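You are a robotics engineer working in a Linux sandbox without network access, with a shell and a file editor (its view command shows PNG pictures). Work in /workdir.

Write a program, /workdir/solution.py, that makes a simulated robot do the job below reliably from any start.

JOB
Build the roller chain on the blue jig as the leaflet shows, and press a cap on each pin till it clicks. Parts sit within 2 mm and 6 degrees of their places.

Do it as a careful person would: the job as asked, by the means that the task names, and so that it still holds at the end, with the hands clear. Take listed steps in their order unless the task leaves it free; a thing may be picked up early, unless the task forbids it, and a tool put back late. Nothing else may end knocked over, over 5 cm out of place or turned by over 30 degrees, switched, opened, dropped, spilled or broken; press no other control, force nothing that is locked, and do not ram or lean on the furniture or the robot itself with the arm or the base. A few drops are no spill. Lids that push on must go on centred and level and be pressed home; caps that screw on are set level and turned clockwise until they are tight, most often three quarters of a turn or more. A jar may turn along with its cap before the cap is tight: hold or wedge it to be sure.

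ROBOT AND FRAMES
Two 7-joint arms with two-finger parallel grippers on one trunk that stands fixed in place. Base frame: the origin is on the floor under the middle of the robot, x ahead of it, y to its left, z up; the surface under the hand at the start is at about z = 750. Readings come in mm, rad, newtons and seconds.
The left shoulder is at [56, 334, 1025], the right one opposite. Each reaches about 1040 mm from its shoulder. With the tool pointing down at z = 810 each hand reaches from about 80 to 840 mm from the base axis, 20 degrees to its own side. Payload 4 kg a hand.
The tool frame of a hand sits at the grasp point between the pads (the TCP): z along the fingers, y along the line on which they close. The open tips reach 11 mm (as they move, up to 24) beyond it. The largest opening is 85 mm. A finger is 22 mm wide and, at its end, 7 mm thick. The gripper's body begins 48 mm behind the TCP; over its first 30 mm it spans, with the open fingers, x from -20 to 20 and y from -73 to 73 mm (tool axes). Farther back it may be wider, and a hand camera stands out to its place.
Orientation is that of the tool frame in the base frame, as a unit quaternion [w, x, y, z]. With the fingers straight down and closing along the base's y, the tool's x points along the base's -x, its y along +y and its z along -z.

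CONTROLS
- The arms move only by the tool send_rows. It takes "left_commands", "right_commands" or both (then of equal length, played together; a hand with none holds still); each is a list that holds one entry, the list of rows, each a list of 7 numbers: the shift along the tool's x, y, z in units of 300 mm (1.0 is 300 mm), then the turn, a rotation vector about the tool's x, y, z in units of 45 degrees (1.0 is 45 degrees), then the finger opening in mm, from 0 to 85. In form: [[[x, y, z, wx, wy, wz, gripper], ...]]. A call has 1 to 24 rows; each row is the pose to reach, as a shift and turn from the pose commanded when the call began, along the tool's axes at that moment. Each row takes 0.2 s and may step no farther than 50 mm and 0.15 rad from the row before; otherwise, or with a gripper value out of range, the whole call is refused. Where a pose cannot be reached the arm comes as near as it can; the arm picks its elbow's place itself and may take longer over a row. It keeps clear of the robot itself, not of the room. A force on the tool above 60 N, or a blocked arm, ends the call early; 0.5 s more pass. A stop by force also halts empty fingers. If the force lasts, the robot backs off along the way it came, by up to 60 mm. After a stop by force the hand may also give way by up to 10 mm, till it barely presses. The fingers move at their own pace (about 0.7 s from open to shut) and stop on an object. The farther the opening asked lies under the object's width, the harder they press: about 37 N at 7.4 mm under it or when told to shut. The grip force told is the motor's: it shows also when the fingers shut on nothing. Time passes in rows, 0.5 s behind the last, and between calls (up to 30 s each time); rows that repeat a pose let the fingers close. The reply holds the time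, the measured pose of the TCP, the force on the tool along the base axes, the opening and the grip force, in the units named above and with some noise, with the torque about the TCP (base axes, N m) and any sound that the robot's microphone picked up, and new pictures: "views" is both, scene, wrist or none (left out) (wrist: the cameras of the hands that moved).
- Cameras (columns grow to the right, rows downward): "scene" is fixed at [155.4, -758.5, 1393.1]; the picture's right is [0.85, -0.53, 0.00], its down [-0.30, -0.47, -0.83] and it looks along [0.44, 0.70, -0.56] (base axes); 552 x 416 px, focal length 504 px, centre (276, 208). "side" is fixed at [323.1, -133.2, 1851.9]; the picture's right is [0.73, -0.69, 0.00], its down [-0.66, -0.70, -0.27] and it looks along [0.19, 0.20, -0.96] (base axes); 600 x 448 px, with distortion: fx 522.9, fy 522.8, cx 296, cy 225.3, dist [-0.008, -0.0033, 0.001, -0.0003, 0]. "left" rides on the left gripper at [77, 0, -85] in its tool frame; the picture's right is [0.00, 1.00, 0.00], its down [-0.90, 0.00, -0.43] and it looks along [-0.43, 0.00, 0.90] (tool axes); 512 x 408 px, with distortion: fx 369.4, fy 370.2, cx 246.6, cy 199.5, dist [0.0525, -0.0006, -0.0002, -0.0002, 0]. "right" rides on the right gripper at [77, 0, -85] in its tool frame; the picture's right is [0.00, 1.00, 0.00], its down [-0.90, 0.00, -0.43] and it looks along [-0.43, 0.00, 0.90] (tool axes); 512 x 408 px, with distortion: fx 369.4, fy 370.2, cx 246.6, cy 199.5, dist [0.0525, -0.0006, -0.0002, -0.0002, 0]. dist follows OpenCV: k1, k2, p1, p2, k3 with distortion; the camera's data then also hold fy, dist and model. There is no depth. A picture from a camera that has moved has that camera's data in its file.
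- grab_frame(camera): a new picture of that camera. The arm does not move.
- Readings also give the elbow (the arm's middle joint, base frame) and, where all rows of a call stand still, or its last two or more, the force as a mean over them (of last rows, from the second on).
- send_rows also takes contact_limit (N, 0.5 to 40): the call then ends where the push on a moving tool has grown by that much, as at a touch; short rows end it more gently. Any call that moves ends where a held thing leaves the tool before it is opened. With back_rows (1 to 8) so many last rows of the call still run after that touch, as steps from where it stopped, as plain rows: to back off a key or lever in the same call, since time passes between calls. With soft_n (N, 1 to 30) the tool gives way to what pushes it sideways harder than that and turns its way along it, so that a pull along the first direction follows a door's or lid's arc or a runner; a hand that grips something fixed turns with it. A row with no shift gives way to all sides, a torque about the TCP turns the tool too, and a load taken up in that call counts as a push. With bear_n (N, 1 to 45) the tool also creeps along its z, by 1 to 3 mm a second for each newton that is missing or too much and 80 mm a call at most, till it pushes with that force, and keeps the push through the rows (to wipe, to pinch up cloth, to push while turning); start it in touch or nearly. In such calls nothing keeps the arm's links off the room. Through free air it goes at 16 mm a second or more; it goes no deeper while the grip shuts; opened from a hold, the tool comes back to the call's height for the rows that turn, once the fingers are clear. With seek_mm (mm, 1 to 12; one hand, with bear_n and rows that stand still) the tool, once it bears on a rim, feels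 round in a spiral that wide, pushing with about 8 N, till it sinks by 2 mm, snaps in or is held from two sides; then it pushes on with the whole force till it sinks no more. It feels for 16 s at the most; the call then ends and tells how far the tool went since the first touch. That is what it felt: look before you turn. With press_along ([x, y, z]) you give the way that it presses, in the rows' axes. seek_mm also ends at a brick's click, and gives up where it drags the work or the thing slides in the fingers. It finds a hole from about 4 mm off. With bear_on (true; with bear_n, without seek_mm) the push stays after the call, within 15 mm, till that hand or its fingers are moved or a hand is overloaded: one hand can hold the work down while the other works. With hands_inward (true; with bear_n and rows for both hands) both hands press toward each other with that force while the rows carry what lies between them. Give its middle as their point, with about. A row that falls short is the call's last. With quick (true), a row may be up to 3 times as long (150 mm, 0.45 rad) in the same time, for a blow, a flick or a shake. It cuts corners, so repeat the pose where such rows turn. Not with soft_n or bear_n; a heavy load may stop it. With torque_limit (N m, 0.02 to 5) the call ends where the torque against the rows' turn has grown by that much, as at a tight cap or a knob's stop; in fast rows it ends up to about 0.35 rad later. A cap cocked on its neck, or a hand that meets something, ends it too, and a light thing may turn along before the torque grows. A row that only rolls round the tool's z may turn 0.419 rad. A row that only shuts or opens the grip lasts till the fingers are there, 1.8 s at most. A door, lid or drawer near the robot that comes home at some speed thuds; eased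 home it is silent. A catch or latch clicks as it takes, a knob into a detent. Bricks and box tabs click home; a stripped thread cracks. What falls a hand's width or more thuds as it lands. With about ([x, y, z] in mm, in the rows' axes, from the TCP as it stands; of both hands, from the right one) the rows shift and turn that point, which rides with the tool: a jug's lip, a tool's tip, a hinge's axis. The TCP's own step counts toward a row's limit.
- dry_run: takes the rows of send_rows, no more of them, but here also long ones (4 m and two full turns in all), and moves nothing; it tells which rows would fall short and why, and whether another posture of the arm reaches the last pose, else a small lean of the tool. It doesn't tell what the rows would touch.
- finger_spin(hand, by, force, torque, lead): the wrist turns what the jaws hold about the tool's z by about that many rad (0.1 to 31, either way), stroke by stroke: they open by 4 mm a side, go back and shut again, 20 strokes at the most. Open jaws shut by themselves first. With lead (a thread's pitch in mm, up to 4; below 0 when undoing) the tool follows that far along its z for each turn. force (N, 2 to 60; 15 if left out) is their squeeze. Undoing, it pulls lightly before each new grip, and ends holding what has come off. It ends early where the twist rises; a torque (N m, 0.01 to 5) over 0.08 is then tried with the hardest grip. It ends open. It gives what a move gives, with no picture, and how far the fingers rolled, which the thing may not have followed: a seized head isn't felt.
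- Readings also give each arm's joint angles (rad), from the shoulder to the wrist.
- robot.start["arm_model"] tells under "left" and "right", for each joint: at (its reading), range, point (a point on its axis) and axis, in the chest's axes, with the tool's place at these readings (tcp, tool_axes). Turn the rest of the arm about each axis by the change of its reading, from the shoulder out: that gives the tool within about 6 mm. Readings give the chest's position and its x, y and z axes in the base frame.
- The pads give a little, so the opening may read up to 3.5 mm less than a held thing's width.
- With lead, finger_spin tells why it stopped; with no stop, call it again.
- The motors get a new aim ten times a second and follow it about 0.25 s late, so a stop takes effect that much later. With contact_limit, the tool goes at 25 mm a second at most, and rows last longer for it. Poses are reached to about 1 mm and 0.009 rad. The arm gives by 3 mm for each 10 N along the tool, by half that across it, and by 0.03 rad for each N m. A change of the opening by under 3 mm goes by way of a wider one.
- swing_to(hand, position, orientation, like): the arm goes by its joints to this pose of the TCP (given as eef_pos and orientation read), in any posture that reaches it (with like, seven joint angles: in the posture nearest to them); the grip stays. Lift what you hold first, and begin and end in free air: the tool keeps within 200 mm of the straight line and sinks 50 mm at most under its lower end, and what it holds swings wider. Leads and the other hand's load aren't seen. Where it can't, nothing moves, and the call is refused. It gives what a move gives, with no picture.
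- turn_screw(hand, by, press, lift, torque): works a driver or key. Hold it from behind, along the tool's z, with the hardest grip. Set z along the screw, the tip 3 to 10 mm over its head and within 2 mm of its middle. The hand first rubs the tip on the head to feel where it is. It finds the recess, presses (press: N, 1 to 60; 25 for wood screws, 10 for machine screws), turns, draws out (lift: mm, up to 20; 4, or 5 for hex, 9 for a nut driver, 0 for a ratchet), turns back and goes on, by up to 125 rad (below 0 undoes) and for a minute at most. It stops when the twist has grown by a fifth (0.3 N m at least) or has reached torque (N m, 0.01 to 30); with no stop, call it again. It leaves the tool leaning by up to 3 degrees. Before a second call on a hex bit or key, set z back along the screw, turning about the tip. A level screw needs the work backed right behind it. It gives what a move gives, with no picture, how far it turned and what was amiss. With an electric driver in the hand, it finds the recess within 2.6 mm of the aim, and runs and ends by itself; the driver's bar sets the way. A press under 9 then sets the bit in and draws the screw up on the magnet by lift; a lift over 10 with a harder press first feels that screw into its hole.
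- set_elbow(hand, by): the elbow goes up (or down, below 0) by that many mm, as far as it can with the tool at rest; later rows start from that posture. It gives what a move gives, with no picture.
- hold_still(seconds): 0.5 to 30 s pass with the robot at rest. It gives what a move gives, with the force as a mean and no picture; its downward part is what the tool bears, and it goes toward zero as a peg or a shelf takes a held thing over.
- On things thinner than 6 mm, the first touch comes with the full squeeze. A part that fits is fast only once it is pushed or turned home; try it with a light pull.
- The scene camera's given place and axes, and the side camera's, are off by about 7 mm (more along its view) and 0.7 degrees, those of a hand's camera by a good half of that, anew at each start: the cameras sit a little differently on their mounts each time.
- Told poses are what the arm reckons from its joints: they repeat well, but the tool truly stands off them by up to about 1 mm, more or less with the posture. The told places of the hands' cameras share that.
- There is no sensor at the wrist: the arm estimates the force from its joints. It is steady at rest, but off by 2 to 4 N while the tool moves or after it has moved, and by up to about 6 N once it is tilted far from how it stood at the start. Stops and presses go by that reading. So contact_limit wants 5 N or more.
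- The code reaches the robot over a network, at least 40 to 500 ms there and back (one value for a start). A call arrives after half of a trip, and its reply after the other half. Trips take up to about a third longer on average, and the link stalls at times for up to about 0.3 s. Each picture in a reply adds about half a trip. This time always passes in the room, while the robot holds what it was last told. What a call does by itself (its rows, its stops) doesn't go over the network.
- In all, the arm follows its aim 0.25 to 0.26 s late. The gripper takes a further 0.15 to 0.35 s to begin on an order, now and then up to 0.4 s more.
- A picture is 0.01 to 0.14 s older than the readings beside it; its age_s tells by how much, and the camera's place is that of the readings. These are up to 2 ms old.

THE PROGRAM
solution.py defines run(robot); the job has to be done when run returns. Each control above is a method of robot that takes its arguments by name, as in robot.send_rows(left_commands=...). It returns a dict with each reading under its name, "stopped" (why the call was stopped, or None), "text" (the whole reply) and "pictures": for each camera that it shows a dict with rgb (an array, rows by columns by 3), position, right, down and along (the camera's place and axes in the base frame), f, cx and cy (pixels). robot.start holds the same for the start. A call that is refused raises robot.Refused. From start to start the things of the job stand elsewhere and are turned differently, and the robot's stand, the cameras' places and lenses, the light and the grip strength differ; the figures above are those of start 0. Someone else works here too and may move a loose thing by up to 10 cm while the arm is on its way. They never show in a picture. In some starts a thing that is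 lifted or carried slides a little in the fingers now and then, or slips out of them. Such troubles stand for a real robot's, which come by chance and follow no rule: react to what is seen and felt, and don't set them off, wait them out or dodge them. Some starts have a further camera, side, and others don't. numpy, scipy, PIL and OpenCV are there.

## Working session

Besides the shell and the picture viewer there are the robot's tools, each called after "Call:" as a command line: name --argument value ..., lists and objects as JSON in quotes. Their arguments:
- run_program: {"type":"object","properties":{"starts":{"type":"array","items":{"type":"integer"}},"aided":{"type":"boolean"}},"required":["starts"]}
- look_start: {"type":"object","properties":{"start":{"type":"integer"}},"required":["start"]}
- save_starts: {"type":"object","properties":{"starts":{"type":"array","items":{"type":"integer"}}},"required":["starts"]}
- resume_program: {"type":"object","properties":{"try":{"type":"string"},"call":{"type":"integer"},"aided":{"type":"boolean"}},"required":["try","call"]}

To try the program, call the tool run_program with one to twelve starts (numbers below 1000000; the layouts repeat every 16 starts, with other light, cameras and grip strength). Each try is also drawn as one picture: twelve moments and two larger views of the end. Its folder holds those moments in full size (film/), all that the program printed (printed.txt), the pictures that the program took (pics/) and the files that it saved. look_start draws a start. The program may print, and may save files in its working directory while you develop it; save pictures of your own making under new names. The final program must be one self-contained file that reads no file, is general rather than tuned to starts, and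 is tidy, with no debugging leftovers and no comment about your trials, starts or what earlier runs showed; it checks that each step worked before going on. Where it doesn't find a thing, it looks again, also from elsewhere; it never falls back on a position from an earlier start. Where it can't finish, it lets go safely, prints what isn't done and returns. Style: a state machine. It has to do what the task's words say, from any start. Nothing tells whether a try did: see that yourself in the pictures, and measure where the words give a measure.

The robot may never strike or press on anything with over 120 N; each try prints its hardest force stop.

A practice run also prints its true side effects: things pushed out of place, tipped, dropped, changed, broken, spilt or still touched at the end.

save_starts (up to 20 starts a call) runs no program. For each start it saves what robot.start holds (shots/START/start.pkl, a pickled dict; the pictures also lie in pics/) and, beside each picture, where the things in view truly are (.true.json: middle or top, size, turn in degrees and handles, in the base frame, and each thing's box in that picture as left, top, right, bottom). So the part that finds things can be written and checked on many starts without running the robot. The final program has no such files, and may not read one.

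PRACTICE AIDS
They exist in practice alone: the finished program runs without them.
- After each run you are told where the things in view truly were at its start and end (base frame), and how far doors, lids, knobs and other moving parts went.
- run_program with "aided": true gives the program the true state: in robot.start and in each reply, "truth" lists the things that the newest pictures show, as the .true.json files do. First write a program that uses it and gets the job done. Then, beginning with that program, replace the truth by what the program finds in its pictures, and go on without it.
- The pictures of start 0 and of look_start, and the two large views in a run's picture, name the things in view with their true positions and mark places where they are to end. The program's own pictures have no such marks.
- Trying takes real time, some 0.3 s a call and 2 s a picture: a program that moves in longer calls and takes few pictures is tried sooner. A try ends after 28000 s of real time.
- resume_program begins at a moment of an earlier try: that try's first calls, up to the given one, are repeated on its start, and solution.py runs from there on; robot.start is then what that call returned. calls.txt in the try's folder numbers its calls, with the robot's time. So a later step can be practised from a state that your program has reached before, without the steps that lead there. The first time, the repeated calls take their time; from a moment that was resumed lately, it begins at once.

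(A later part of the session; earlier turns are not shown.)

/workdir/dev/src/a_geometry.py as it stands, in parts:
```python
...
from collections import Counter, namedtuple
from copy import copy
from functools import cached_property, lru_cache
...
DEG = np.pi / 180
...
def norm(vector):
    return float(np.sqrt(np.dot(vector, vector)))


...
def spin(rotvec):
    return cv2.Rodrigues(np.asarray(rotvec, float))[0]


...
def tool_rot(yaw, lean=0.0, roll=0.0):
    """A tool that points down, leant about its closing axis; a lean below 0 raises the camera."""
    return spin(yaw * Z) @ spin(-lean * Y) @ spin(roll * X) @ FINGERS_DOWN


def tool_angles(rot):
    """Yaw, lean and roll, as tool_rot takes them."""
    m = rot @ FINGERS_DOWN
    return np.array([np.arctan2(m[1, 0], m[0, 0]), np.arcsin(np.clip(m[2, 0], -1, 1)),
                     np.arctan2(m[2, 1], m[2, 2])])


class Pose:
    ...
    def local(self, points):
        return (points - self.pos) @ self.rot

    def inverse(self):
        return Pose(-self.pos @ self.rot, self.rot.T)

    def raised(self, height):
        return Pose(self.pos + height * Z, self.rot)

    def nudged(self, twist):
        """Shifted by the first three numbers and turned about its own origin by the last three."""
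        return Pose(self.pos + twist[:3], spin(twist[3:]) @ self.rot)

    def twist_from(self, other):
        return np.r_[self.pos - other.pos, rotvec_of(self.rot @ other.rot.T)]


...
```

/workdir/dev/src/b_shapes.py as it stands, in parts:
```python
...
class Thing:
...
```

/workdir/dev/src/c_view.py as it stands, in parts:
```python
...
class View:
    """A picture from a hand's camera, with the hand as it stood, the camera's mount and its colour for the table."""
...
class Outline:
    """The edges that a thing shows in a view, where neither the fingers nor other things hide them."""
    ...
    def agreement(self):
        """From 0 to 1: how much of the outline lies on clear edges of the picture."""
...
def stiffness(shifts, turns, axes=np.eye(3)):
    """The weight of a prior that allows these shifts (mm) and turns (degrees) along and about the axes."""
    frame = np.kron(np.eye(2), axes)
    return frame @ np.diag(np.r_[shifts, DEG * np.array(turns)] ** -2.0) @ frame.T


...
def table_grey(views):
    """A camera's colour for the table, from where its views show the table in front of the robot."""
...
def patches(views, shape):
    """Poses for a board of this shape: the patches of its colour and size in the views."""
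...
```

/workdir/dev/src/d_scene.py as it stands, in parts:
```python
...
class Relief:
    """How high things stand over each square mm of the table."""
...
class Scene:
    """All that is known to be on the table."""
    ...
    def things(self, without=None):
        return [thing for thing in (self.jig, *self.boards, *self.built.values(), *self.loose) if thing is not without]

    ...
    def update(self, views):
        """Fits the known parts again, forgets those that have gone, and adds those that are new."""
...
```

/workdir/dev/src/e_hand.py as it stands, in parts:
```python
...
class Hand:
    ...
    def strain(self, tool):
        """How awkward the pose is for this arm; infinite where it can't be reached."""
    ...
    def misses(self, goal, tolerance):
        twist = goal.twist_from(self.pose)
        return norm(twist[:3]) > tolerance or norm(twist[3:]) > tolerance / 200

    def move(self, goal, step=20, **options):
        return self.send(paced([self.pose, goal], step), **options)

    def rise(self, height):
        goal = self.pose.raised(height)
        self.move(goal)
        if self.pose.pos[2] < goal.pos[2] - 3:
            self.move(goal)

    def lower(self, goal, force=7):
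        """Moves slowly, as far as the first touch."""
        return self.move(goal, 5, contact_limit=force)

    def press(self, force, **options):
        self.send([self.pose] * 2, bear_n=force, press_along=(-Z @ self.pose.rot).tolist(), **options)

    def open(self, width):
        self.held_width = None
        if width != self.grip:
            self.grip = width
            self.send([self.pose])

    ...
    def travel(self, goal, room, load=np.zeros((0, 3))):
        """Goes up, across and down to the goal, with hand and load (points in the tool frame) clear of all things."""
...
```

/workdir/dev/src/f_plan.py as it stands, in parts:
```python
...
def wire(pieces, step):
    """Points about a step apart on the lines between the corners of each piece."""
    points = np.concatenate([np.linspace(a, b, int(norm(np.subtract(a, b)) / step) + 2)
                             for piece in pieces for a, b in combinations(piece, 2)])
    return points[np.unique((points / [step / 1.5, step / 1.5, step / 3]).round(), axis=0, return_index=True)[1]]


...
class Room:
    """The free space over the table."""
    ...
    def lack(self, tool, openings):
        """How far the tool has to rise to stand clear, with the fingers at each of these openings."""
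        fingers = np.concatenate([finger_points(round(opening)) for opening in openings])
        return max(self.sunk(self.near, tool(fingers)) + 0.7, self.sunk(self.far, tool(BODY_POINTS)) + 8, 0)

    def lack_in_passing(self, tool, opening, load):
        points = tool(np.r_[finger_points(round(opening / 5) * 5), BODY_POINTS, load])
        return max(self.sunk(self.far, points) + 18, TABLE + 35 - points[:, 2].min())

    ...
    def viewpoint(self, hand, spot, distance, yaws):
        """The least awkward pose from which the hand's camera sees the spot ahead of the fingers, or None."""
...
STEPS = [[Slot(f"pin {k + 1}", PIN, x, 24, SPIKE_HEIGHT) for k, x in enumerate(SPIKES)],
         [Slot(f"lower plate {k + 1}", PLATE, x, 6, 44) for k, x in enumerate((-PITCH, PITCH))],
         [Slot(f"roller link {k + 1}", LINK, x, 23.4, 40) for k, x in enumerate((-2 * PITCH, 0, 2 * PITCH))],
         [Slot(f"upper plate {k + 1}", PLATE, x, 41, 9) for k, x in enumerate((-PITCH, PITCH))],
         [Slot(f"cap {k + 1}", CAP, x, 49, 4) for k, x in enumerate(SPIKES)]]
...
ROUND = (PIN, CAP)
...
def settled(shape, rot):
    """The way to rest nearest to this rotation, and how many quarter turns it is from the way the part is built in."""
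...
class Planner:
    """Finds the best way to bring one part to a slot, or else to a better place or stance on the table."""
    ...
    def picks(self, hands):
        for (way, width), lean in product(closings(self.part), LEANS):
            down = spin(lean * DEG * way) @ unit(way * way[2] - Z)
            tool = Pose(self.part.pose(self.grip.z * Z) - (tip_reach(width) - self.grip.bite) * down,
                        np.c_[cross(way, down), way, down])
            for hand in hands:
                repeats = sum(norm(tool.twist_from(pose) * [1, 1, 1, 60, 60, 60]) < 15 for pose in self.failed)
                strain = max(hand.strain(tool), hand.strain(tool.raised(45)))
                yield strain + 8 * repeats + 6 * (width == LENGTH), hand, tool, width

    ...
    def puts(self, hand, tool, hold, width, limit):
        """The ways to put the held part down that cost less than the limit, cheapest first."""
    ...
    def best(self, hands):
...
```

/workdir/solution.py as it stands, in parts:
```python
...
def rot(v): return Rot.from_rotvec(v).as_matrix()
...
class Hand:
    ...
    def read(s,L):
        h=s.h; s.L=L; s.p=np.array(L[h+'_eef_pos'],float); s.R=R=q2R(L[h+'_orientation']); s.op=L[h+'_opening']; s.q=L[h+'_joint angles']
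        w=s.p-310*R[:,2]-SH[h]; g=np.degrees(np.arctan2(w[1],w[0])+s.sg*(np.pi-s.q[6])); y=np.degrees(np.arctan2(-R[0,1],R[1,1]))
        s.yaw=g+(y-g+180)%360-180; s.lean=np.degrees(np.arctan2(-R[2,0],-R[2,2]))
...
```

```bash
cd /workdir/dev; sed -i 's/down = spin(lean \* DEG \* way)/down = spin(-lean * DEG * way)/' src/f_plan.py
cat > src/g_job.py <<'E'
# ---------------------------------------------------------------- the job

# Poses for looking over the table with the left hand (x, y, z, yaw, lean); the right hand mirrors them.
SURVEYS = [[(400, 390, 1050, 15, 0), (400, 130, 1050, 0, 0), (620, 130, 1020, 0, 10), (620, 390, 1020, 15, 10),
            (560, 470, 1020, 75, 0)],
           [(420, 400, 1020, 170, -24), (420, 130, 1020, 150, -24), (640, 130, 1020, 160, -24),
            (640, 400, 1020, 180, -24)]]
MOST_TRIES = 90


def held_pose(view, shape, hold, others):
    """A held part's pose in the tool frame, from a view: near where it was, unless it has clearly slid."""
    def fitted(guess, shifts, turns, windows):
        part = Thing(shape, view.tool @ guess)
        fit([view], [part], stiffness(shifts, turns, view.tool.rot), windows, others)
        return Outline(view, part, others).agreement(), view.tool.inverse() @ part.pose

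    mark, pose = fitted(hold, [2, 0.8, 0.6], [0.7, 3, 1.5], (6, 4, 3, 2, 2))
    if mark < 0.75:
        guesses = [hold.nudged(np.r_[x, 0, z, angle * DEG * Y]) for x, z, angle in product((-4, 0, 4), (0, 5), (-14, 0, 14))]
        slid = max((fitted(guess, [4, 1, 4], [2, 10, 3], (12, 8, 5, 3, 2, 2)) for guess in guesses), key=itemgetter(0))
        if slid[0] > mark + 0.05:
            return slid
    return mark, pose


class Job:
    """A state machine: each state is a method that returns the next state."""

    def __init__(self, robot):
        self.hands = [Hand(robot, "left"), Hand(robot, "right")]
        self.hand = self.scene = self.plan = self.hold = self.lost_at = None
        self.surveys, self.tries, self.searches, self.failed_picks = [], 0, 0, []
        self.setbacks = Counter()

    def run(self):
        state = self.survey
        while state:
            try:
                state = state()
            except Dropped:
                state = self.lose
            except Blocked:
                state = self.unblock

    # ---- helpers

    def room(self, without=None):
        return self.scene.room(without) if self.scene else Room(Relief(Relief().heights + 200))

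    def use(self, hand):
        """Makes this the working hand, with the other one out of its way."""
        for other in self.hands:
            if other is not hand and other.misses(other.home, 20):
                self.hand = other
                other.travel(other.home, self.room())
        self.hand = hand

    def view_from(self, hand, pose):
        self.use(hand)
        hand.travel(pose, self.room())
        hand.open(OPEN)
        return hand.view()

    def sweep(self, poses):
        views = []
        for hand, (x, y, z, yaw, lean) in product(self.hands, poses):
            with suppress(Blocked):
                views.append((hand, self.view_from(hand, Pose([x, y * hand.side, z],
                                                              tool_rot(yaw * hand.side * DEG, lean * DEG)))))
        return views

    def view_of(self, spot, distance, yaws, hands=None):
        """A view of the spot by the hand that gets one most easily, or None."""
        room = self.room()
        options = [(hand.strain(pose) + 3 * (hand is not self.hand), hand, pose) for hand in hands or self.hands
                   for pose in [room.viewpoint(hand, spot, distance, yaws)] if pose]
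        return self.view_from(*min(options, key=itemgetter(0))[1:]) if options else None

    def open_slots(self):
        for step in STEPS:
            slots = [slot for slot in step if slot not in self.scene.built]
            if slots:
                return slots
        return []

    def in_the_way(self, part):
        corners = self.scene.jig.pose.local(part.pose(part.shape.solids.corners))
        return (abs(corners[:, :2]) < [145, 32]).all(1).any()

    def plan_for(self, part):
        slots = [slot for slot in self.open_slots() if slot.shape is part.shape]
        return Planner(self.scene, part, slots, self.failed_picks).best(self.hands)

    def load(self):
        return self.hold(wire(self.plan.part.shape.solids.pieces, 10))

    def jig_in(self, view, others=()):
        """The jig's pose as this view shows it, which takes out what is left of the arm's and camera's errors."""
        chain = [copy(thing) for thing in (self.scene.jig, *self.scene.built.values())]
        fit([view], chain, stiffness([1.5, 1.5, 0.7], [0.15, 0.15, 0.3]), (6, 4, 3, 2, 2), [*self.scene.loose, *others])
        return chain[0].pose

    def gap(self, seat):
        """How far the held part stands above that pose."""
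        return (self.hand.pose @ self.hold).pos[2] - seat.pos[2]

    def give_back(self):
        """Lets go of the part where it is, and counts it as loose again."""
        part = self.plan.part
        part.pose = self.hand.pose @ self.hold
        if part.shape not in ROUND and part.pose.rot[2, 2] < 0:
            part.pose = part.pose @ Pose(rot=spin(np.pi * X))
        self.hand.open(min(self.plan.width + 12, OPEN))
        self.hand.rise(45)
        self.scene.loose.append(part)

    # ---- states

    def survey(self):
        """Finds the jig, calibrates both cameras on it, and finds the parts."""
        for poses in SURVEYS:
            self.surveys += self.sweep(poses)
            for hand in self.hands:
                hand.grey = table_grey([view for owner, view in self.surveys if owner is hand])
            views = [View(view.picture, view.tool, view.opening, hand.mount, hand.grey) for hand, view in self.surveys]
            guess = next(patches(views, JIG), None)
            if guess:
                self.scene = Scene(Thing(JIG, guess), views)
                return self.calibrate
        return self.finish

    def calibrate(self):
        close = []
        for hand in self.hands[::-1]:
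            jig, offset = self.scene.jig.pose, 30 * hand.side
            for along, distance, yaws in ((-offset, 290, (90, 75)), (offset, 210, (150, 180)), (0, 250, (-90, -120)),
                                          (2 * offset, 170, (-150, 180))):
                with suppress(Blocked):
                    view = self.view_of(jig.pos + along * Y, distance, np.multiply(yaws, hand.side), [hand])
                    close += [(hand, view)] if view else []

        def fresh(pairs, owners):
            return [View(view.picture, view.tool, view.opening, hand.mount, hand.grey)
                    for hand, view in pairs if hand in owners]

        mounts, pose, counts = calibrate([fresh(self.surveys + close, [hand]) for hand in self.hands],
                                         [hand.mount for hand in self.hands], self.scene.jig.pose)
        if min(counts) < 2:
            print("The jig does not show well enough to both cameras.")
            return self.finish
        for hand, mount in zip(self.hands, mounts):
            hand.mount = mount
        self.scene = Scene(Thing(JIG, pose), fresh(self.surveys, self.hands))
        self.scene.update(fresh(self.surveys, self.hands))
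        return self.choose

    def choose(self):
        """Picks the next part to move: first what lies in the chain's way, then what the leaflet asks for."""
        slots = self.open_slots()
        self.tries += 1
        if not slots or self.tries > MOST_TRIES:
            return self.finish
        wanted = [part for part in self.scene.loose if part.shape is slots[0].shape or self.in_the_way(part)]
        wanted.sort(key=lambda part: (self.setbacks[part] // 2, not self.in_the_way(part), part.credit < SURE,
                                      -abs(part.pose.pos[1])))
        self.plan = next(filter(None, (self.plan_for(part) for part in wanted if self.setbacks[part] < 6)), None)
        return self.look if self.plan else self.search

    def search(self):
        """Looks over the table again, from other places than the last time."""
        self.searches += 1
        if self.searches > 8:
            return self.finish
        self.scene.update([view for _, view in self.sweep(SURVEYS[self.searches % 2])])
        return self.choose

    def look(self):
        """Takes a close look at the part, and plans the grip from that."""
        hand, part, pick = self.plan.hand, self.plan.part, self.plan.pick
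        pose = pick @ Pose(-75 * Z)
        pose = pose.raised(max(self.room().lack_in_passing(pose, OPEN, [Z]), 0))
        self.scene.update([self.view_from(hand, pose)])
        self.plan = self.plan_for(part) if part in self.scene.loose else None
        if not self.plan or self.plan.hand is not hand or norm(self.plan.pick.pos - pick.pos) > 25:
            self.setbacks[part] += 1
            return self.choose
        return self.grasp

    def grasp(self):
        hand, part, pick = self.hand, self.plan.part, self.plan.pick
        room = self.room()
        hand.open(self.plan.opening)
        hand.travel(pick.raised(room.lack(pick, [0, hand.grip]) + 5), room)
        hand.lower(pick)
        if hand.pose.pos[2] < pick.pos[2] + 3:
            if hand.reply["stopped"]:
                hand.move(hand.pose.raised(1.2))
            tool = hand.pose
            hand.open(0)
            if abs(hand.opening - self.plan.width) < 3.5:
                hand.held_width, self.hold = hand.opening, tool.inverse() @ part.pose
                self.hold.pos[1] = 0
                self.scene.loose.remove(part)
                return self.carry
            hand.open(self.plan.opening)
        hand.rise(50)
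        self.failed_picks.append(pick)
        self.setbacks[part] += 1
        return self.look if self.setbacks[part] < 6 else self.choose

    def carry(self):
        slot = self.plan.slot
        self.hand.travel(self.plan.put.raised(slot.entry + 22 if slot else 22), self.room(), self.load())
        return self.align if slot else self.set_down

    def set_down(self):
        """Stands the part on the table, the right way up as far as the fingers let it."""
        hand, shape = self.hand, self.plan.part.shape
        _, self.hold = held_pose(hand.view(), shape, self.hold, [])
        now = hand.pose @ self.hold
        rest, _ = settled(shape, now.rot)
        goal = Pose([*now.pos[:2], TABLE]) @ rest @ self.hold.inverse()
        hand.move(goal.raised(max(self.room().lack(goal, [hand.opening]), 8)))
        hand.lower(goal.raised(-3), 6)
        self.give_back()
        self.setbacks[self.plan.part] += 1
        self.plan = self.plan_for(self.plan.part)
        return self.look if self.plan and self.setbacks[self.plan.part] < 6 else self.choose

    def align(self):
        """Brings the part just over its place, by views that show both the part and the jig."""
        hand, slot = self.hand, self.plan.slot
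        for _ in range(5):
            view = hand.view()
            mark, self.hold = held_pose(view, slot.shape, self.hold, [])
            now = hand.pose @ self.hold
            seat = self.jig_in(view, [Thing(slot.shape, now)]) @ slot.pose
            heading = seat.rot.T @ now.rot[:, 0]
            yaw = np.arctan2(heading[1], heading[0])
            self.seat = seat @ Pose(rot=spin((yaw if slot.shape in ROUND else np.pi * round(yaw / np.pi)) * Z))
            error = self.seat.raised(slot.entry + 4).twist_from(now)
            if norm(error[:2]) < 1.2 and abs(error[2]) < 3 and norm(error[3:]) < 2 * DEG:
                return self.insert
            hand.move(self.seat.raised(slot.entry + 4) @ self.hold.inverse())
        return self.insert

    def insert(self):
        """Lowers the part into its place; where it comes down on a rim, the hand feels for the hole."""
        hand, slot = self.hand, self.plan.slot
        hand.clicked = False
        hand.move(self.seat.raised(slot.entry + 2) @ self.hold.inverse())
        hand.lower(self.seat.raised(-3) @ self.hold.inverse())
        for _ in range(2):
            if hand.clicked or slot.shape is not CAP and self.gap(self.seat) < 2.5:
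                break
            if self.gap(self.seat) > slot.entry - 2.5:
                hand.press(6, seek_mm=3)
            hand.lower(hand.pose.raised(-self.gap(self.seat) - 4), 12)
        if hand.clicked or slot.shape is not CAP and self.gap(self.seat) < 2.5:
            return self.check
        self.setbacks[self.plan.part] += 1
        if self.gap(self.seat) > slot.entry - 3 and self.setbacks[self.plan.part] % 3:
            hand.rise(8)
            return self.align
        return self.check

    def check(self):
        """Lets go and looks whether the part sits in its place."""
        hand, part, slot = self.hand, self.plan.part, self.plan.slot
        self.give_back()
        hand.open(OPEN)
        view = hand.view()
        seat = self.jig_in(view, [part]) @ self.scene.jig.pose.inverse() @ self.seat
        seen = Thing(part.shape, seat)
        fit([view], [seen], stiffness([2, 2, 1], [3, 3, 3]), (6, 4, 3, 2, 2), self.scene.things(part))
        error = seen.pose.twist_from(seat)
        mark = Outline(view, seen, self.scene.things(part)).agreement()
        if mark > 0.4 and norm(error[:3]) < 3 and norm(error[3:]) < 6 * DEG and (hand.clicked or part.shape is not CAP):
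            self.scene.loose.remove(part)
            part.pose, self.scene.built[slot] = self.scene.jig.pose @ slot.pose, part
            print(f"{slot.name} is in place")
        else:
            self.scene.update([view])
        return self.choose

    def lose(self):
        """The part has slipped out: looks for it where it was last held."""
        print(f"A {self.plan.part.shape.name} slipped out of the fingers.")
        shape, known = self.plan.part.shape, list(self.scene.loose)
        spots = [np.r_[pos[:2], TABLE] for pos in (self.hand.pose.pos, self.plan.pick.pos)]
        self.hand.rise(20)
        for spot in spots:
            view = self.view_of(spot, 300, range(0, 360, 30))
            self.scene.update([view] if view else [])
            if any(part.shape is shape and part not in known for part in self.scene.loose):
                break
        return self.choose

    def unblock(self):
        """The arm fell short: a held part goes back on the table, and that way of gripping it is avoided."""
        self.tries += 1
        if self.tries > MOST_TRIES or not self.plan:
            return self.finish
        self.failed_picks.append(self.plan.pick)
        self.setbacks[self.plan.part] += 1
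        if self.hand.held_width:
            planner = Planner(self.scene, Thing(self.plan.part.shape, self.hand.pose @ self.hold), [], [])
            put = next(planner.puts(self.hand, self.hand.pose, self.hold, self.plan.width, 200), None)
            self.plan = self.plan._replace(put=put[2] if put else self.plan.pick, slot=None)
            return self.carry
        return self.choose

    def finish(self):
        """Leaves both hands empty and clear, and says what is not done."""
        for hand in self.hands:
            with suppress(Blocked, Dropped):
                if hand.held_width:
                    hand.lower(hand.pose.raised(TABLE - hand.pose.pos[2]), 6)
                    hand.open(min(hand.opening + 12, OPEN))
                hand.travel(hand.home, self.room())
        missing = [slot.name for step in STEPS for slot in step if not self.scene or slot not in self.scene.built]
        print("Not done: " + ", ".join(missing) if missing else "The chain is built and all four caps have clicked.")
        return None


def run(robot):
    Job(robot).run()
E
sed -i 's/^from copy import copy/from contextlib import suppress\nfrom copy import copy/' src/a_geometry.py
cat > dbg.py <<'E'


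# ==== development only
import builtins, pickle, time, traceback
np.set_printoptions(suppress=True, precision=1, linewidth=250)
_N = [0]
def log(*a):
    with open('log.txt', 'a') as f: builtins.print(*a, file=f)
def print(*a):
    log('##', *a)
    if 'in place' not in str(a[0]): builtins.print(*a)
def fp(p): return f"{p.pos} {(tool_angles(p.rot) / DEG).round()}"
def ft(t): return f"{t.shape.name}{t.pose.pos.round()}t{np.degrees(np.arccos(np.clip(t.pose.rot[2, 2], -1, 1))):.0f}c{t.credit or 0:.2f}"
_JOB = [None]
class Spy:
    def __init__(s, r): s.r = r; s.start = r.start; s.Refused = r.Refused
    def __getattr__(s, n):
        f = getattr(s.r, n)
        def g(**k):
            L = f(**k); _N[0] += 1
            if n == 'grab_frame':
                J = _JOB[0]; H = J.hands[k['camera'] == 'right']; d = dict(L['pictures'][H.name])
                d.update({'cam': H.name, H.name + '_pose': (H.pose.pos, H.pose.rot), H.name + '_opening': H.opening, 'truth': L.get('truth'), 'mount': (H.mount.pos, H.mount.rot), 'grey': H.grey, 'state': J.statename,
                          'hold': J.hold and (J.hold.pos, J.hold.rot), 'shape': J.plan and J.plan.part.shape.name, 'slot': J.plan and J.plan.slot and J.plan.slot.name,
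                          'things': J.scene and [(t.shape.name, t.pose.pos, t.pose.rot, t.credit, next((x.name for x, u in J.scene.built.items() if u is t), None)) for t in J.scene.things()]})
                pickle.dump(d, open(f'{_N[0]:03d}_{J.statename}.pkl', 'wb')); log(f'  {_N[0]} pic')
                return L
            h = k.get('hand') or ('left' if 'left_commands' in k else 'right'); w, x, y, z = L[h + '_orientation']
            extra = ' | '.join(l[:170] for l in L['text'].split('\n') if not l.startswith(('t:', 'left_', 'right_', 'chest', 'left joints', 'right joints', 'truth', 'stopped in row')))
            st = L['stopped'] and ('CONTACT' if 'force on the tool changed' in L['stopped'] else L['stopped'][:150])
            log(f"  {_N[0]} t{L['t']:.0f} {n[:4]} {h[0]} {fp(Pose(L[h + '_eef_pos'], Rotation.from_quat([x, y, z, w]).as_matrix()))} op{L[h + '_opening']} F{np.round(L[h + '_contact_force']).astype(int)}", ' '.join(f'{a[:4]}{b}' for a, b in k.items() if 'comm' not in a and a not in ('hand', 'press_along')), st or '', extra)
            return L
        return g
def _wrap(name):
    f = getattr(Job, name)
    def g(s):
        s.statename = name; P = s.plan
        log(name.upper(), (f"{ft(P.part)} {P.hand.name[0]} pick {fp(P.pick)} put {fp(P.put)} {P.slot and P.slot.name} cost {P.cost:.1f}" if name in ('look', 'grasp') else ''))
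        return f(s)
    setattr(Job, name, g)
for _n in STATES: _wrap(_n)
_held, _upd = held_pose, Scene.update
def held_pose(view, shape, hold, *a):
    r = _held(view, shape, hold, *a); log(f"     held {r[0]:.2f} change {r[1].twist_from(hold) * [1, 1, 1, 57, 57, 57]}"); return r
def _update(s, *a, **k):
    old = list(s.loose); t0 = time.process_time(); _upd(s, *a, **k)
    log(f"     update {time.process_time() - t0:.1f}s", *['-' + ft(t) for t in old if t not in s.loose], *['+' + ft(t) for t in s.loose if t not in old])
Scene.update = _update
def run(robot):
    J = _JOB[0] = Job(Spy(robot)); J.statename = 'init'
    try: J.run()
    except Exception: log(traceback.format_exc()); builtins.print(traceback.format_exc()[-600:])
    log('END', time.process_time())
E
cat > build.py <<'E'
import glob,sys,re
s=''.join(open(f).read().rstrip('\n')+'\n\n\n' for f in sorted(glob.glob('/workdir/dev/src/[a-z]_*.py'))).rstrip('\n')+'\n'
if len(sys.argv)>1:
    job=s[s.index('    # ---- states'):]; states=re.findall(r'\n    def (\w+)\(self\)',job)
    s=s.replace("            if norm(error[:2]) <","            log('     align err',error*[1,1,1,57,57,57],'jig',(seat@slot.pose.inverse()).pos-self.scene.jig.pose.pos)\n            if norm(error[:2]) <")
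    s=s.replace("        if mark > 0.4 and","        log(f'     check {mark:.2f}',error*[1,1,1,57,57,57])\n        if mark > 0.4 and")
    s=s.replace("        return (self.hand.pose @ self.hold).pos[2] - seat.pos[2]","        g = (self.hand.pose @ self.hold).pos[2] - seat.pos[2]\n        if getattr(self,'_g',0)!=g: log(f'     gap {g:.1f}')\n        self._g=g; return g")
    s+=f'STATES={states}\n'+open('/workdir/dev/dbg.py').read()
open('/workdir/solution.py','w').write(s); compile(s,'s','exec'); print(len(s.splitlines()),'lines')
E
python3 build.py dev; export OMP_NUM_THREADS=1 OPENBLAS_NUM_THREADS=1; python3 t14.py 0 1 5 8
```

```text
1456 lines
0 2s 15 pil-0 pil-8 pil-16 pil-16 plr0 plr-8 lir-8 lil0 lil-16->T-16c17 lil-8 plr0 plr-8 car-0 car-8 cal-8 cal-8
1 2s 15 pil-8 pil-16 pir-8->T-11c71 pir-8 pil32->T-58c34 pir-0 plr0 plr-0 lil-8 lil-24->T-24c24 lir-0 lir-0 plr-0 plr0 car-0 car-8 car-8 car-8
5 2s 15 pil0 pil-16 pil-8 pil-8 plr-0 plr-8 lil0 lir0 lil-24c7 plr-0 plr-8 car-8 car-8 cal-16 car-16
8 2s 15 pil-16 pil-8 pil-8 pir-8 plr0 plr-8 lil-8 lir-24c10 lir-0 plr-0 plr-8 car0 car0 car-8 cal-0
```

Call:
run_program --starts '[3,4,6]' --aided true

```text
start 3: the program ran to its end; ended at 494 s after 294 calls; force stops 0; side effects: none; picture: runs/012_start3/film.png
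truly, at the start (base frame, mm): chain pin middle [623.0, 157.0, 774.0], turned -70.0 degrees; outer plate middle [629.0, -294.0, 770.0], turned 33.0 degrees; chain pin middle [493.0, 342.0, 774.0], turned 176.0 degrees; outer plate middle [658.0, -339.0, 770.0], turned 33.0 degrees; chain pin middle [652.0, -1.0, 774.0], turned -53.0 degrees; outer plate middle [687.0, -385.0, 770.0], turned 33.0 degrees; chain pin middle [540.0, 80.0, 774.0], turned 70.0 degrees; outer plate middle [716.0, -430.0, 770.0], turned 33.0 degrees; roller link middle [425.0, -23.0, 765.0], turned -67.0 degrees; roller link middle [666.0, -185.0, 765.0], turned 127.0 degrees; roller link middle [487.0, -120.0, 765.0], turned 76.0 degrees; retaining cap middle [751.0, 1.0, 755.0], turned 67.0 degrees; retaining cap middle [534.0, -481.0, 755.0], turned -117.0 degrees; retaining cap middle [563.0, -286.0, 755.0], turned 14.0 degrees; retaining cap middle [428.0, -310.0, 755.0], turned -108.0 degrees; pin stand middle [550.0, 210.0, 763.0], turned -90.0 degrees
truly, at the end (base frame, mm): chain pin middle [590.0, -115.0, 786.0], turned -85.0 degrees; outer plate middle [590.0, -140.0, 803.0], turned 90.0 degrees; chain pin middle [590.0, -65.0, 786.0], turned 168.0 degrees; outer plate middle [590.0, -40.0, 803.0], turned 90.0 degrees; chain pin middle [590.0, -15.0, 786.0], turned -53.0 degrees; outer plate middle [590.0, -139.0, 768.0], turned 90.0 degrees; chain pin middle [590.0, -165.0, 786.0], turned 70.0 degrees; outer plate middle [590.0, -39.0, 768.0], turned 90.0 degrees; roller link middle [590.0, -189.0, 786.0], turned -90.0 degrees; roller link middle [590.0, 11.0, 786.0], turned -90.0 degrees; roller link middle [590.0, -90.0, 786.0], turned 90.0 degrees; retaining cap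 middle [590.0, -15.0, 811.0], turned 67.0 degrees; retaining cap middle [590.0, -165.0, 811.0], turned -118.0 degrees; retaining cap middle [590.0, -65.0, 811.0], turned 14.0 degrees; retaining cap middle [590.0, -115.0, 811.0], turned -108.0 degrees; vee block middle [350.0, -750.0, 771.0], turned 0.0 degrees
The chain is built and all four caps have clicked.

start 4: the program ran to its end; ended at 477 s after 301 calls; force stops 0; side effects: none; picture: runs/012_start4/film.png
truly, at the start (base frame, mm): chain pin middle [691.0, 96.0, 774.0], turned -7.0 degrees; outer plate middle [513.0, -307.0, 770.0], turned -33.0 degrees; chain pin middle [683.0, 216.0, 774.0], turned -19.0 degrees; outer plate middle [483.0, -352.0, 770.0], turned -33.0 degrees; chain pin middle [419.0, -45.0, 774.0], turned -50.0 degrees; outer plate middle [453.0, -397.0, 770.0], turned -33.0 degrees; chain pin middle [560.0, 294.0, 774.0], turned -179.0 degrees; outer plate middle [424.0, -442.0, 770.0], turned -33.0 degrees; roller link middle [632.0, 323.0, 765.0], turned 40.0 degrees; roller link middle [605.0, 58.0, 765.0], turned -108.0 degrees; roller link middle [582.0, 215.0, 765.0], turned 107.0 degrees; retaining cap middle [701.0, -226.0, 755.0], turned 178.0 degrees; retaining cap middle [710.0, -118.0, 755.0], turned -86.0 degrees; retaining cap middle [629.0, -118.0, 755.0], turned 95.0 degrees; retaining cap middle [475.0, -18.0, 755.0], turned 93.0 degrees; pin stand middle [500.0, 260.0, 763.0], turned -90.0 degrees
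truly, at the end (base frame, mm): chain pin middle [540.0, -115.0, 786.0], turned -8.0 degrees; outer plate middle [540.0, -90.0, 803.0], turned 90.0 degrees; chain pin middle [540.0, -15.0, 786.0], turned -19.0 degrees; outer plate middle [540.0, 10.0, 803.0], turned 90.0 degrees; chain pin middle [540.0, -65.0, 786.0], turned -51.0 degrees; outer plate middle [540.0, 10.0, 768.0], turned 90.0 degrees; chain pin middle [540.0, 35.0, 786.0], turned -179.0 degrees; outer plate middle [540.0, -90.0, 768.0], turned 90.0 degrees; roller link middle [540.0, -40.0, 786.0], turned -90.0 degrees; roller link middle [540.0, -140.0, 786.0], turned -90.0 degrees; roller link middle [540.0, 60.0, 786.0], turned 90.0 degrees; retaining cap middle [540.0, 35.0, 811.0], turned 176.0 degrees; retaining cap middle [540.0, -15.0, 811.0], turned -87.0 degrees; retaining cap middle [540.0, -115.0, 811.0], turned 92.0 degrees; retaining cap middle [540.0, -65.0, 811.0], turned 96.0 degrees; plate rest middle [468.0, -374.0, 759.0], turned -123.0 degrees
The chain is built and all four caps have clicked.

start 6: the program ran to its end; ended at 648 s after 335 calls; force stops 0; side effects: none; picture: runs/012_start6/film.png
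truly, at the start (base frame, mm): chain pin middle [606.0, 142.0, 774.0], turned -127.0 degrees; outer plate middle [494.0, -190.0, 770.0], turned -33.0 degrees; chain pin middle [632.0, 212.0, 774.0], turned 76.0 degrees; outer plate middle [465.0, -236.0, 770.0], turned -33.0 degrees; chain pin middle [594.0, 236.0, 774.0], turned 99.0 degrees; outer plate middle [436.0, -281.0, 770.0], turned -33.0 degrees; chain pin middle [680.0, -53.0, 774.0], turned -67.0 degrees; outer plate middle [406.0, -327.0, 770.0], turned -33.0 degrees; roller link middle [560.0, 449.0, 765.0], turned 17.0 degrees; roller link middle [652.0, 344.0, 765.0], turned -92.0 degrees; roller link middle [450.0, -1.0, 765.0], turned -107.0 degrees; retaining cap middle [512.0, 24.0, 755.0], turned -3.0 degrees; retaining cap middle [727.0, -144.0, 755.0], turned 2.0 degrees; retaining cap middle [612.0, -411.0, 755.0], turned -110.0 degrees; retaining cap middle [674.0, -134.0, 755.0], turned -25.0 degrees; plate rest middle [450.0, -258.0, 759.0], turned -123.0 degrees
truly, at the end (base frame, mm): chain pin middle [590.0, -65.0, 786.0], turned -127.0 degrees; outer plate middle [590.0, -90.0, 803.0], turned 90.0 degrees; chain pin middle [590.0, -15.0, 786.0], turned 78.0 degrees; outer plate middle [630.0, -28.0, 762.0], turned 54.0 degrees; chain pin middle [590.0, 35.0, 786.0], turned 100.0 degrees; outer plate middle [590.0, -90.0, 768.0], turned 90.0 degrees; chain pin middle [590.0, -115.0, 786.0], turned -66.0 degrees; outer plate middle [590.0, 10.0, 768.0], turned 89.0 degrees; roller link middle [590.0, 60.0, 786.0], turned -89.0 degrees; roller link middle [590.0, -40.0, 786.0], turned -90.0 degrees; roller link middle [590.0, -140.0, 786.0], turned -90.0 degrees; retaining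 cap middle [590.0, 35.0, 811.0], turned -2.0 degrees; retaining cap middle [590.0, -65.0, 811.0], turned 1.0 degrees; retaining cap middle [590.0, -115.0, 811.0], turned -110.0 degrees; retaining cap middle [590.0, -15.0, 811.0], turned -26.0 degrees; plate rest middle [450.0, -258.0, 759.0], turned -123.0 degrees
The chain is built and all four caps have clicked.
```

```bash
cd /workdir; sed -n '/^CHOOSE/,$p' runs/012_start3/log.txt | head -60 | cut -c1-220; echo ......; grep -n "upper plate" runs/012_start6/log.txt | cut -c1-60
```

```text
CHOOSE 
LOOK pin[651.  -0. 774.]t0c0.62 r pick [649.8  -1.3 792. ] [-150.   -8.    0.] put [588.  -15.5 804.4] [-150.   -8.   -0.] pin 4 cost 0.6
  40 t92 send l [ 399.9  470.3 1042.5] [120.  -0.  -0.] op85.2 F[2 3 0]   
  41 t96 send r [639.7  -6.3 865. ] [-150.   -8.    0.] op85.2 F[2 2 0]   
  42 pic
     update 2.5s
GRASP pin[652.  -2. 774.]t0c0.64 r pick [650.8  -2.9 792. ] [-150.   -8.    0.] put [588.  -15.5 804.4] [-150.   -8.   -0.] pin 4 cost 0.6
  43 t100 send r [639.2  -6.  865.2] [-150.   -8.    0.] op28.4 F[1 0 0]   
  44 t101 send r [650.8  -3.1 827.7] [-150.   -8.    0.] op28.4 F[ 0 -1 -3]   
  45 t104 send r [651.   -2.7 791.8] [-150.   -8.   -0.] op28.4 F[ 0 -1  1] cont7  
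  46 t105 send r [650.7  -2.7 792.6] [-150.   -8.    0.] op12.0 F[-1 -1  0]   
CARRY 
  47 t107 send r [588.7 -16.4 846.5] [-150.   -8.   -0.] op12.0 F[ 2  2 -2]   
ALIGN 
  48 pic
     held 0.59 change [-0.4 -0.2  0.1  0.1 -1.4  0.1]
     align err [  0.8   0.  -17.8   0.9  -1.7  -0. ] jig [ 0.7 -1.   0.4]
  49 t108 send r [588.9 -15.8 829.1] [-150.  -10.    0.] op12.0 F[ 2  0 -2]   
  50 pic
     held 0.58 change [-0.1 -0.1  0.1  0.1  0.1  0.1]
     align err [-0.3  0.  -1.1 -0.1  0.3 -0. ] jig [ 0.3 -0.1 -0.3]
INSERT 
  51 t109 send r [588.9 -15.8 825.3] [-150.  -10.   -0.] op12.0 F[ 3  0 -2]   
  52 t110 send r [589.  -15.5 823.9] [-150.   -9.   -0.] op12.0 F[ 2 -1  0] cont7 CONTACT 
     gap 19.9
  53 t119 send r [587.7 -16.7 804.6] [-150.  -10.   -0.] op12.0 F[0 1 1] bear6 seek3 stopped in row 2 (right hand): it sank and bears again, or is held from two sides; the commanded pose is now the measured one the right
     gap 0.6
  54 t119 send r [587.6 -16.6 804.6] [-150.  -10.   -0.] op12.0 F[-2  0  7] cont12  
CHECK 
  55 t121 send r [587.6 -16.6 804.6] [-150.  -10.   -0.] op24.0 F[-1  1  1]   
  56 t122 send r [587.1 -17.2 845.4] [-150.  -10.   -0.] op24.0 F[ 1  0 -2]   
  57 t123 send r [588.4 -16.1 848.9] [-150.  -10.   -0.] op24.0 F[ 1  1 -2]   
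  58 t125 send r [588.5 -16.2 848.8] [-150.  -10.   -0.] op85.2 F[ 1  0 -2]   
  59 pic
     check 0.62 [-0.5 -0.1 -0.5 -0.  -0.4  0. ]
## pin 4 is in place
CHOOSE 
LOOK pin[492. 343. 774.]t0c0.45 l pick [490.5 342.5 792.5] [180.  -8.  -0.] put [587.9 -64.6 804.4] [-180.   -8.   -0.] pin 3 cost 0.6
  60 t129 send r [ 400.1 -470.4 1040.6] [-120.    0.   -0.] op85.2 F[-1  0  0]   
  61 t132 send l [479.3 342.6 864.7] [-180.   -8.   -0.] op85.2 F[2 2 0]   
  62 pic
     update 1.2s
GRASP pin[492. 342. 774.]t0c0.49 l pick [490.4 341.9 792.4] [180.  -8.   0.] put [587.9 -64.6 804.4] [-180.   -8.   -0.] pin 3 cost 0.6
  63 t134 send l [479.4 342.9 865.1] [-180.   -8.   -0.] op28.0 F[1 1 0]   
  64 t136 send l [490.3 340.9 828.6] [180.  -8.   0.] op28.0 F[2 2 1]   
  65 t138 send l [490.9 342.2 792. ] [180.  -8.   0.] op28.0 F[ 1  2 -1] cont7  
  66 t139 send l [490.8 342.2 792.2] [-180.   -8.    0.] op12.0 F[1 2 0]   
CARRY 
  67 t144 send l [586.5 -64.8 844.4] [180.  -8.  -0.] op12.0 F[1 2 0]   
ALIGN 
  68 pic
     held 0.66 change [-2.5  0.6  3.8 -0.1  0.2 -0. ]
     align err [  3.8   0.6 -12.5  -0.1   0.3  -0. ] jig [-0.1 -0.2 -0.2]
  69 t145 send l [591.1 -64.3 832.5] [180.  -8.  -0.] op12.0 F[2 0 0]   
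  70 pic
     held 0.64 change [-0. -0.  0.  0.  0.  0.]
     align err [ 0.  -0.  -0.4 -0.   0.4 -0. ] jig [ 0.8 -0.3 -0. ]
INSERT 
  71 t146 send l [590.7 -63.9 828.8] [180.  -7.  -0.] op12.0 F[ 2  2 -1]   
  72 t148 send l [590.9 -64.2 824.1] [180.  -7.  -0.] op12.0 F[2 0 0] cont7 CONTACT 
......
329:LOOK plate[ 464. -233.  765.]t4c0.68 r pick [ 471.1 -237
333:GRASP plate[ 464. -234.  770.]t0c0.81 r pick [ 464.  -23
447:## upper plate 2 is in place
449:LOOK plate[ 493. -189.  770.]t0c0.75 r pick [ 493.4 -188
453:GRASP plate[ 493. -190.  770.]t0c0.69 r pick [ 493.  -19
478:## upper plate 1 is in place
```

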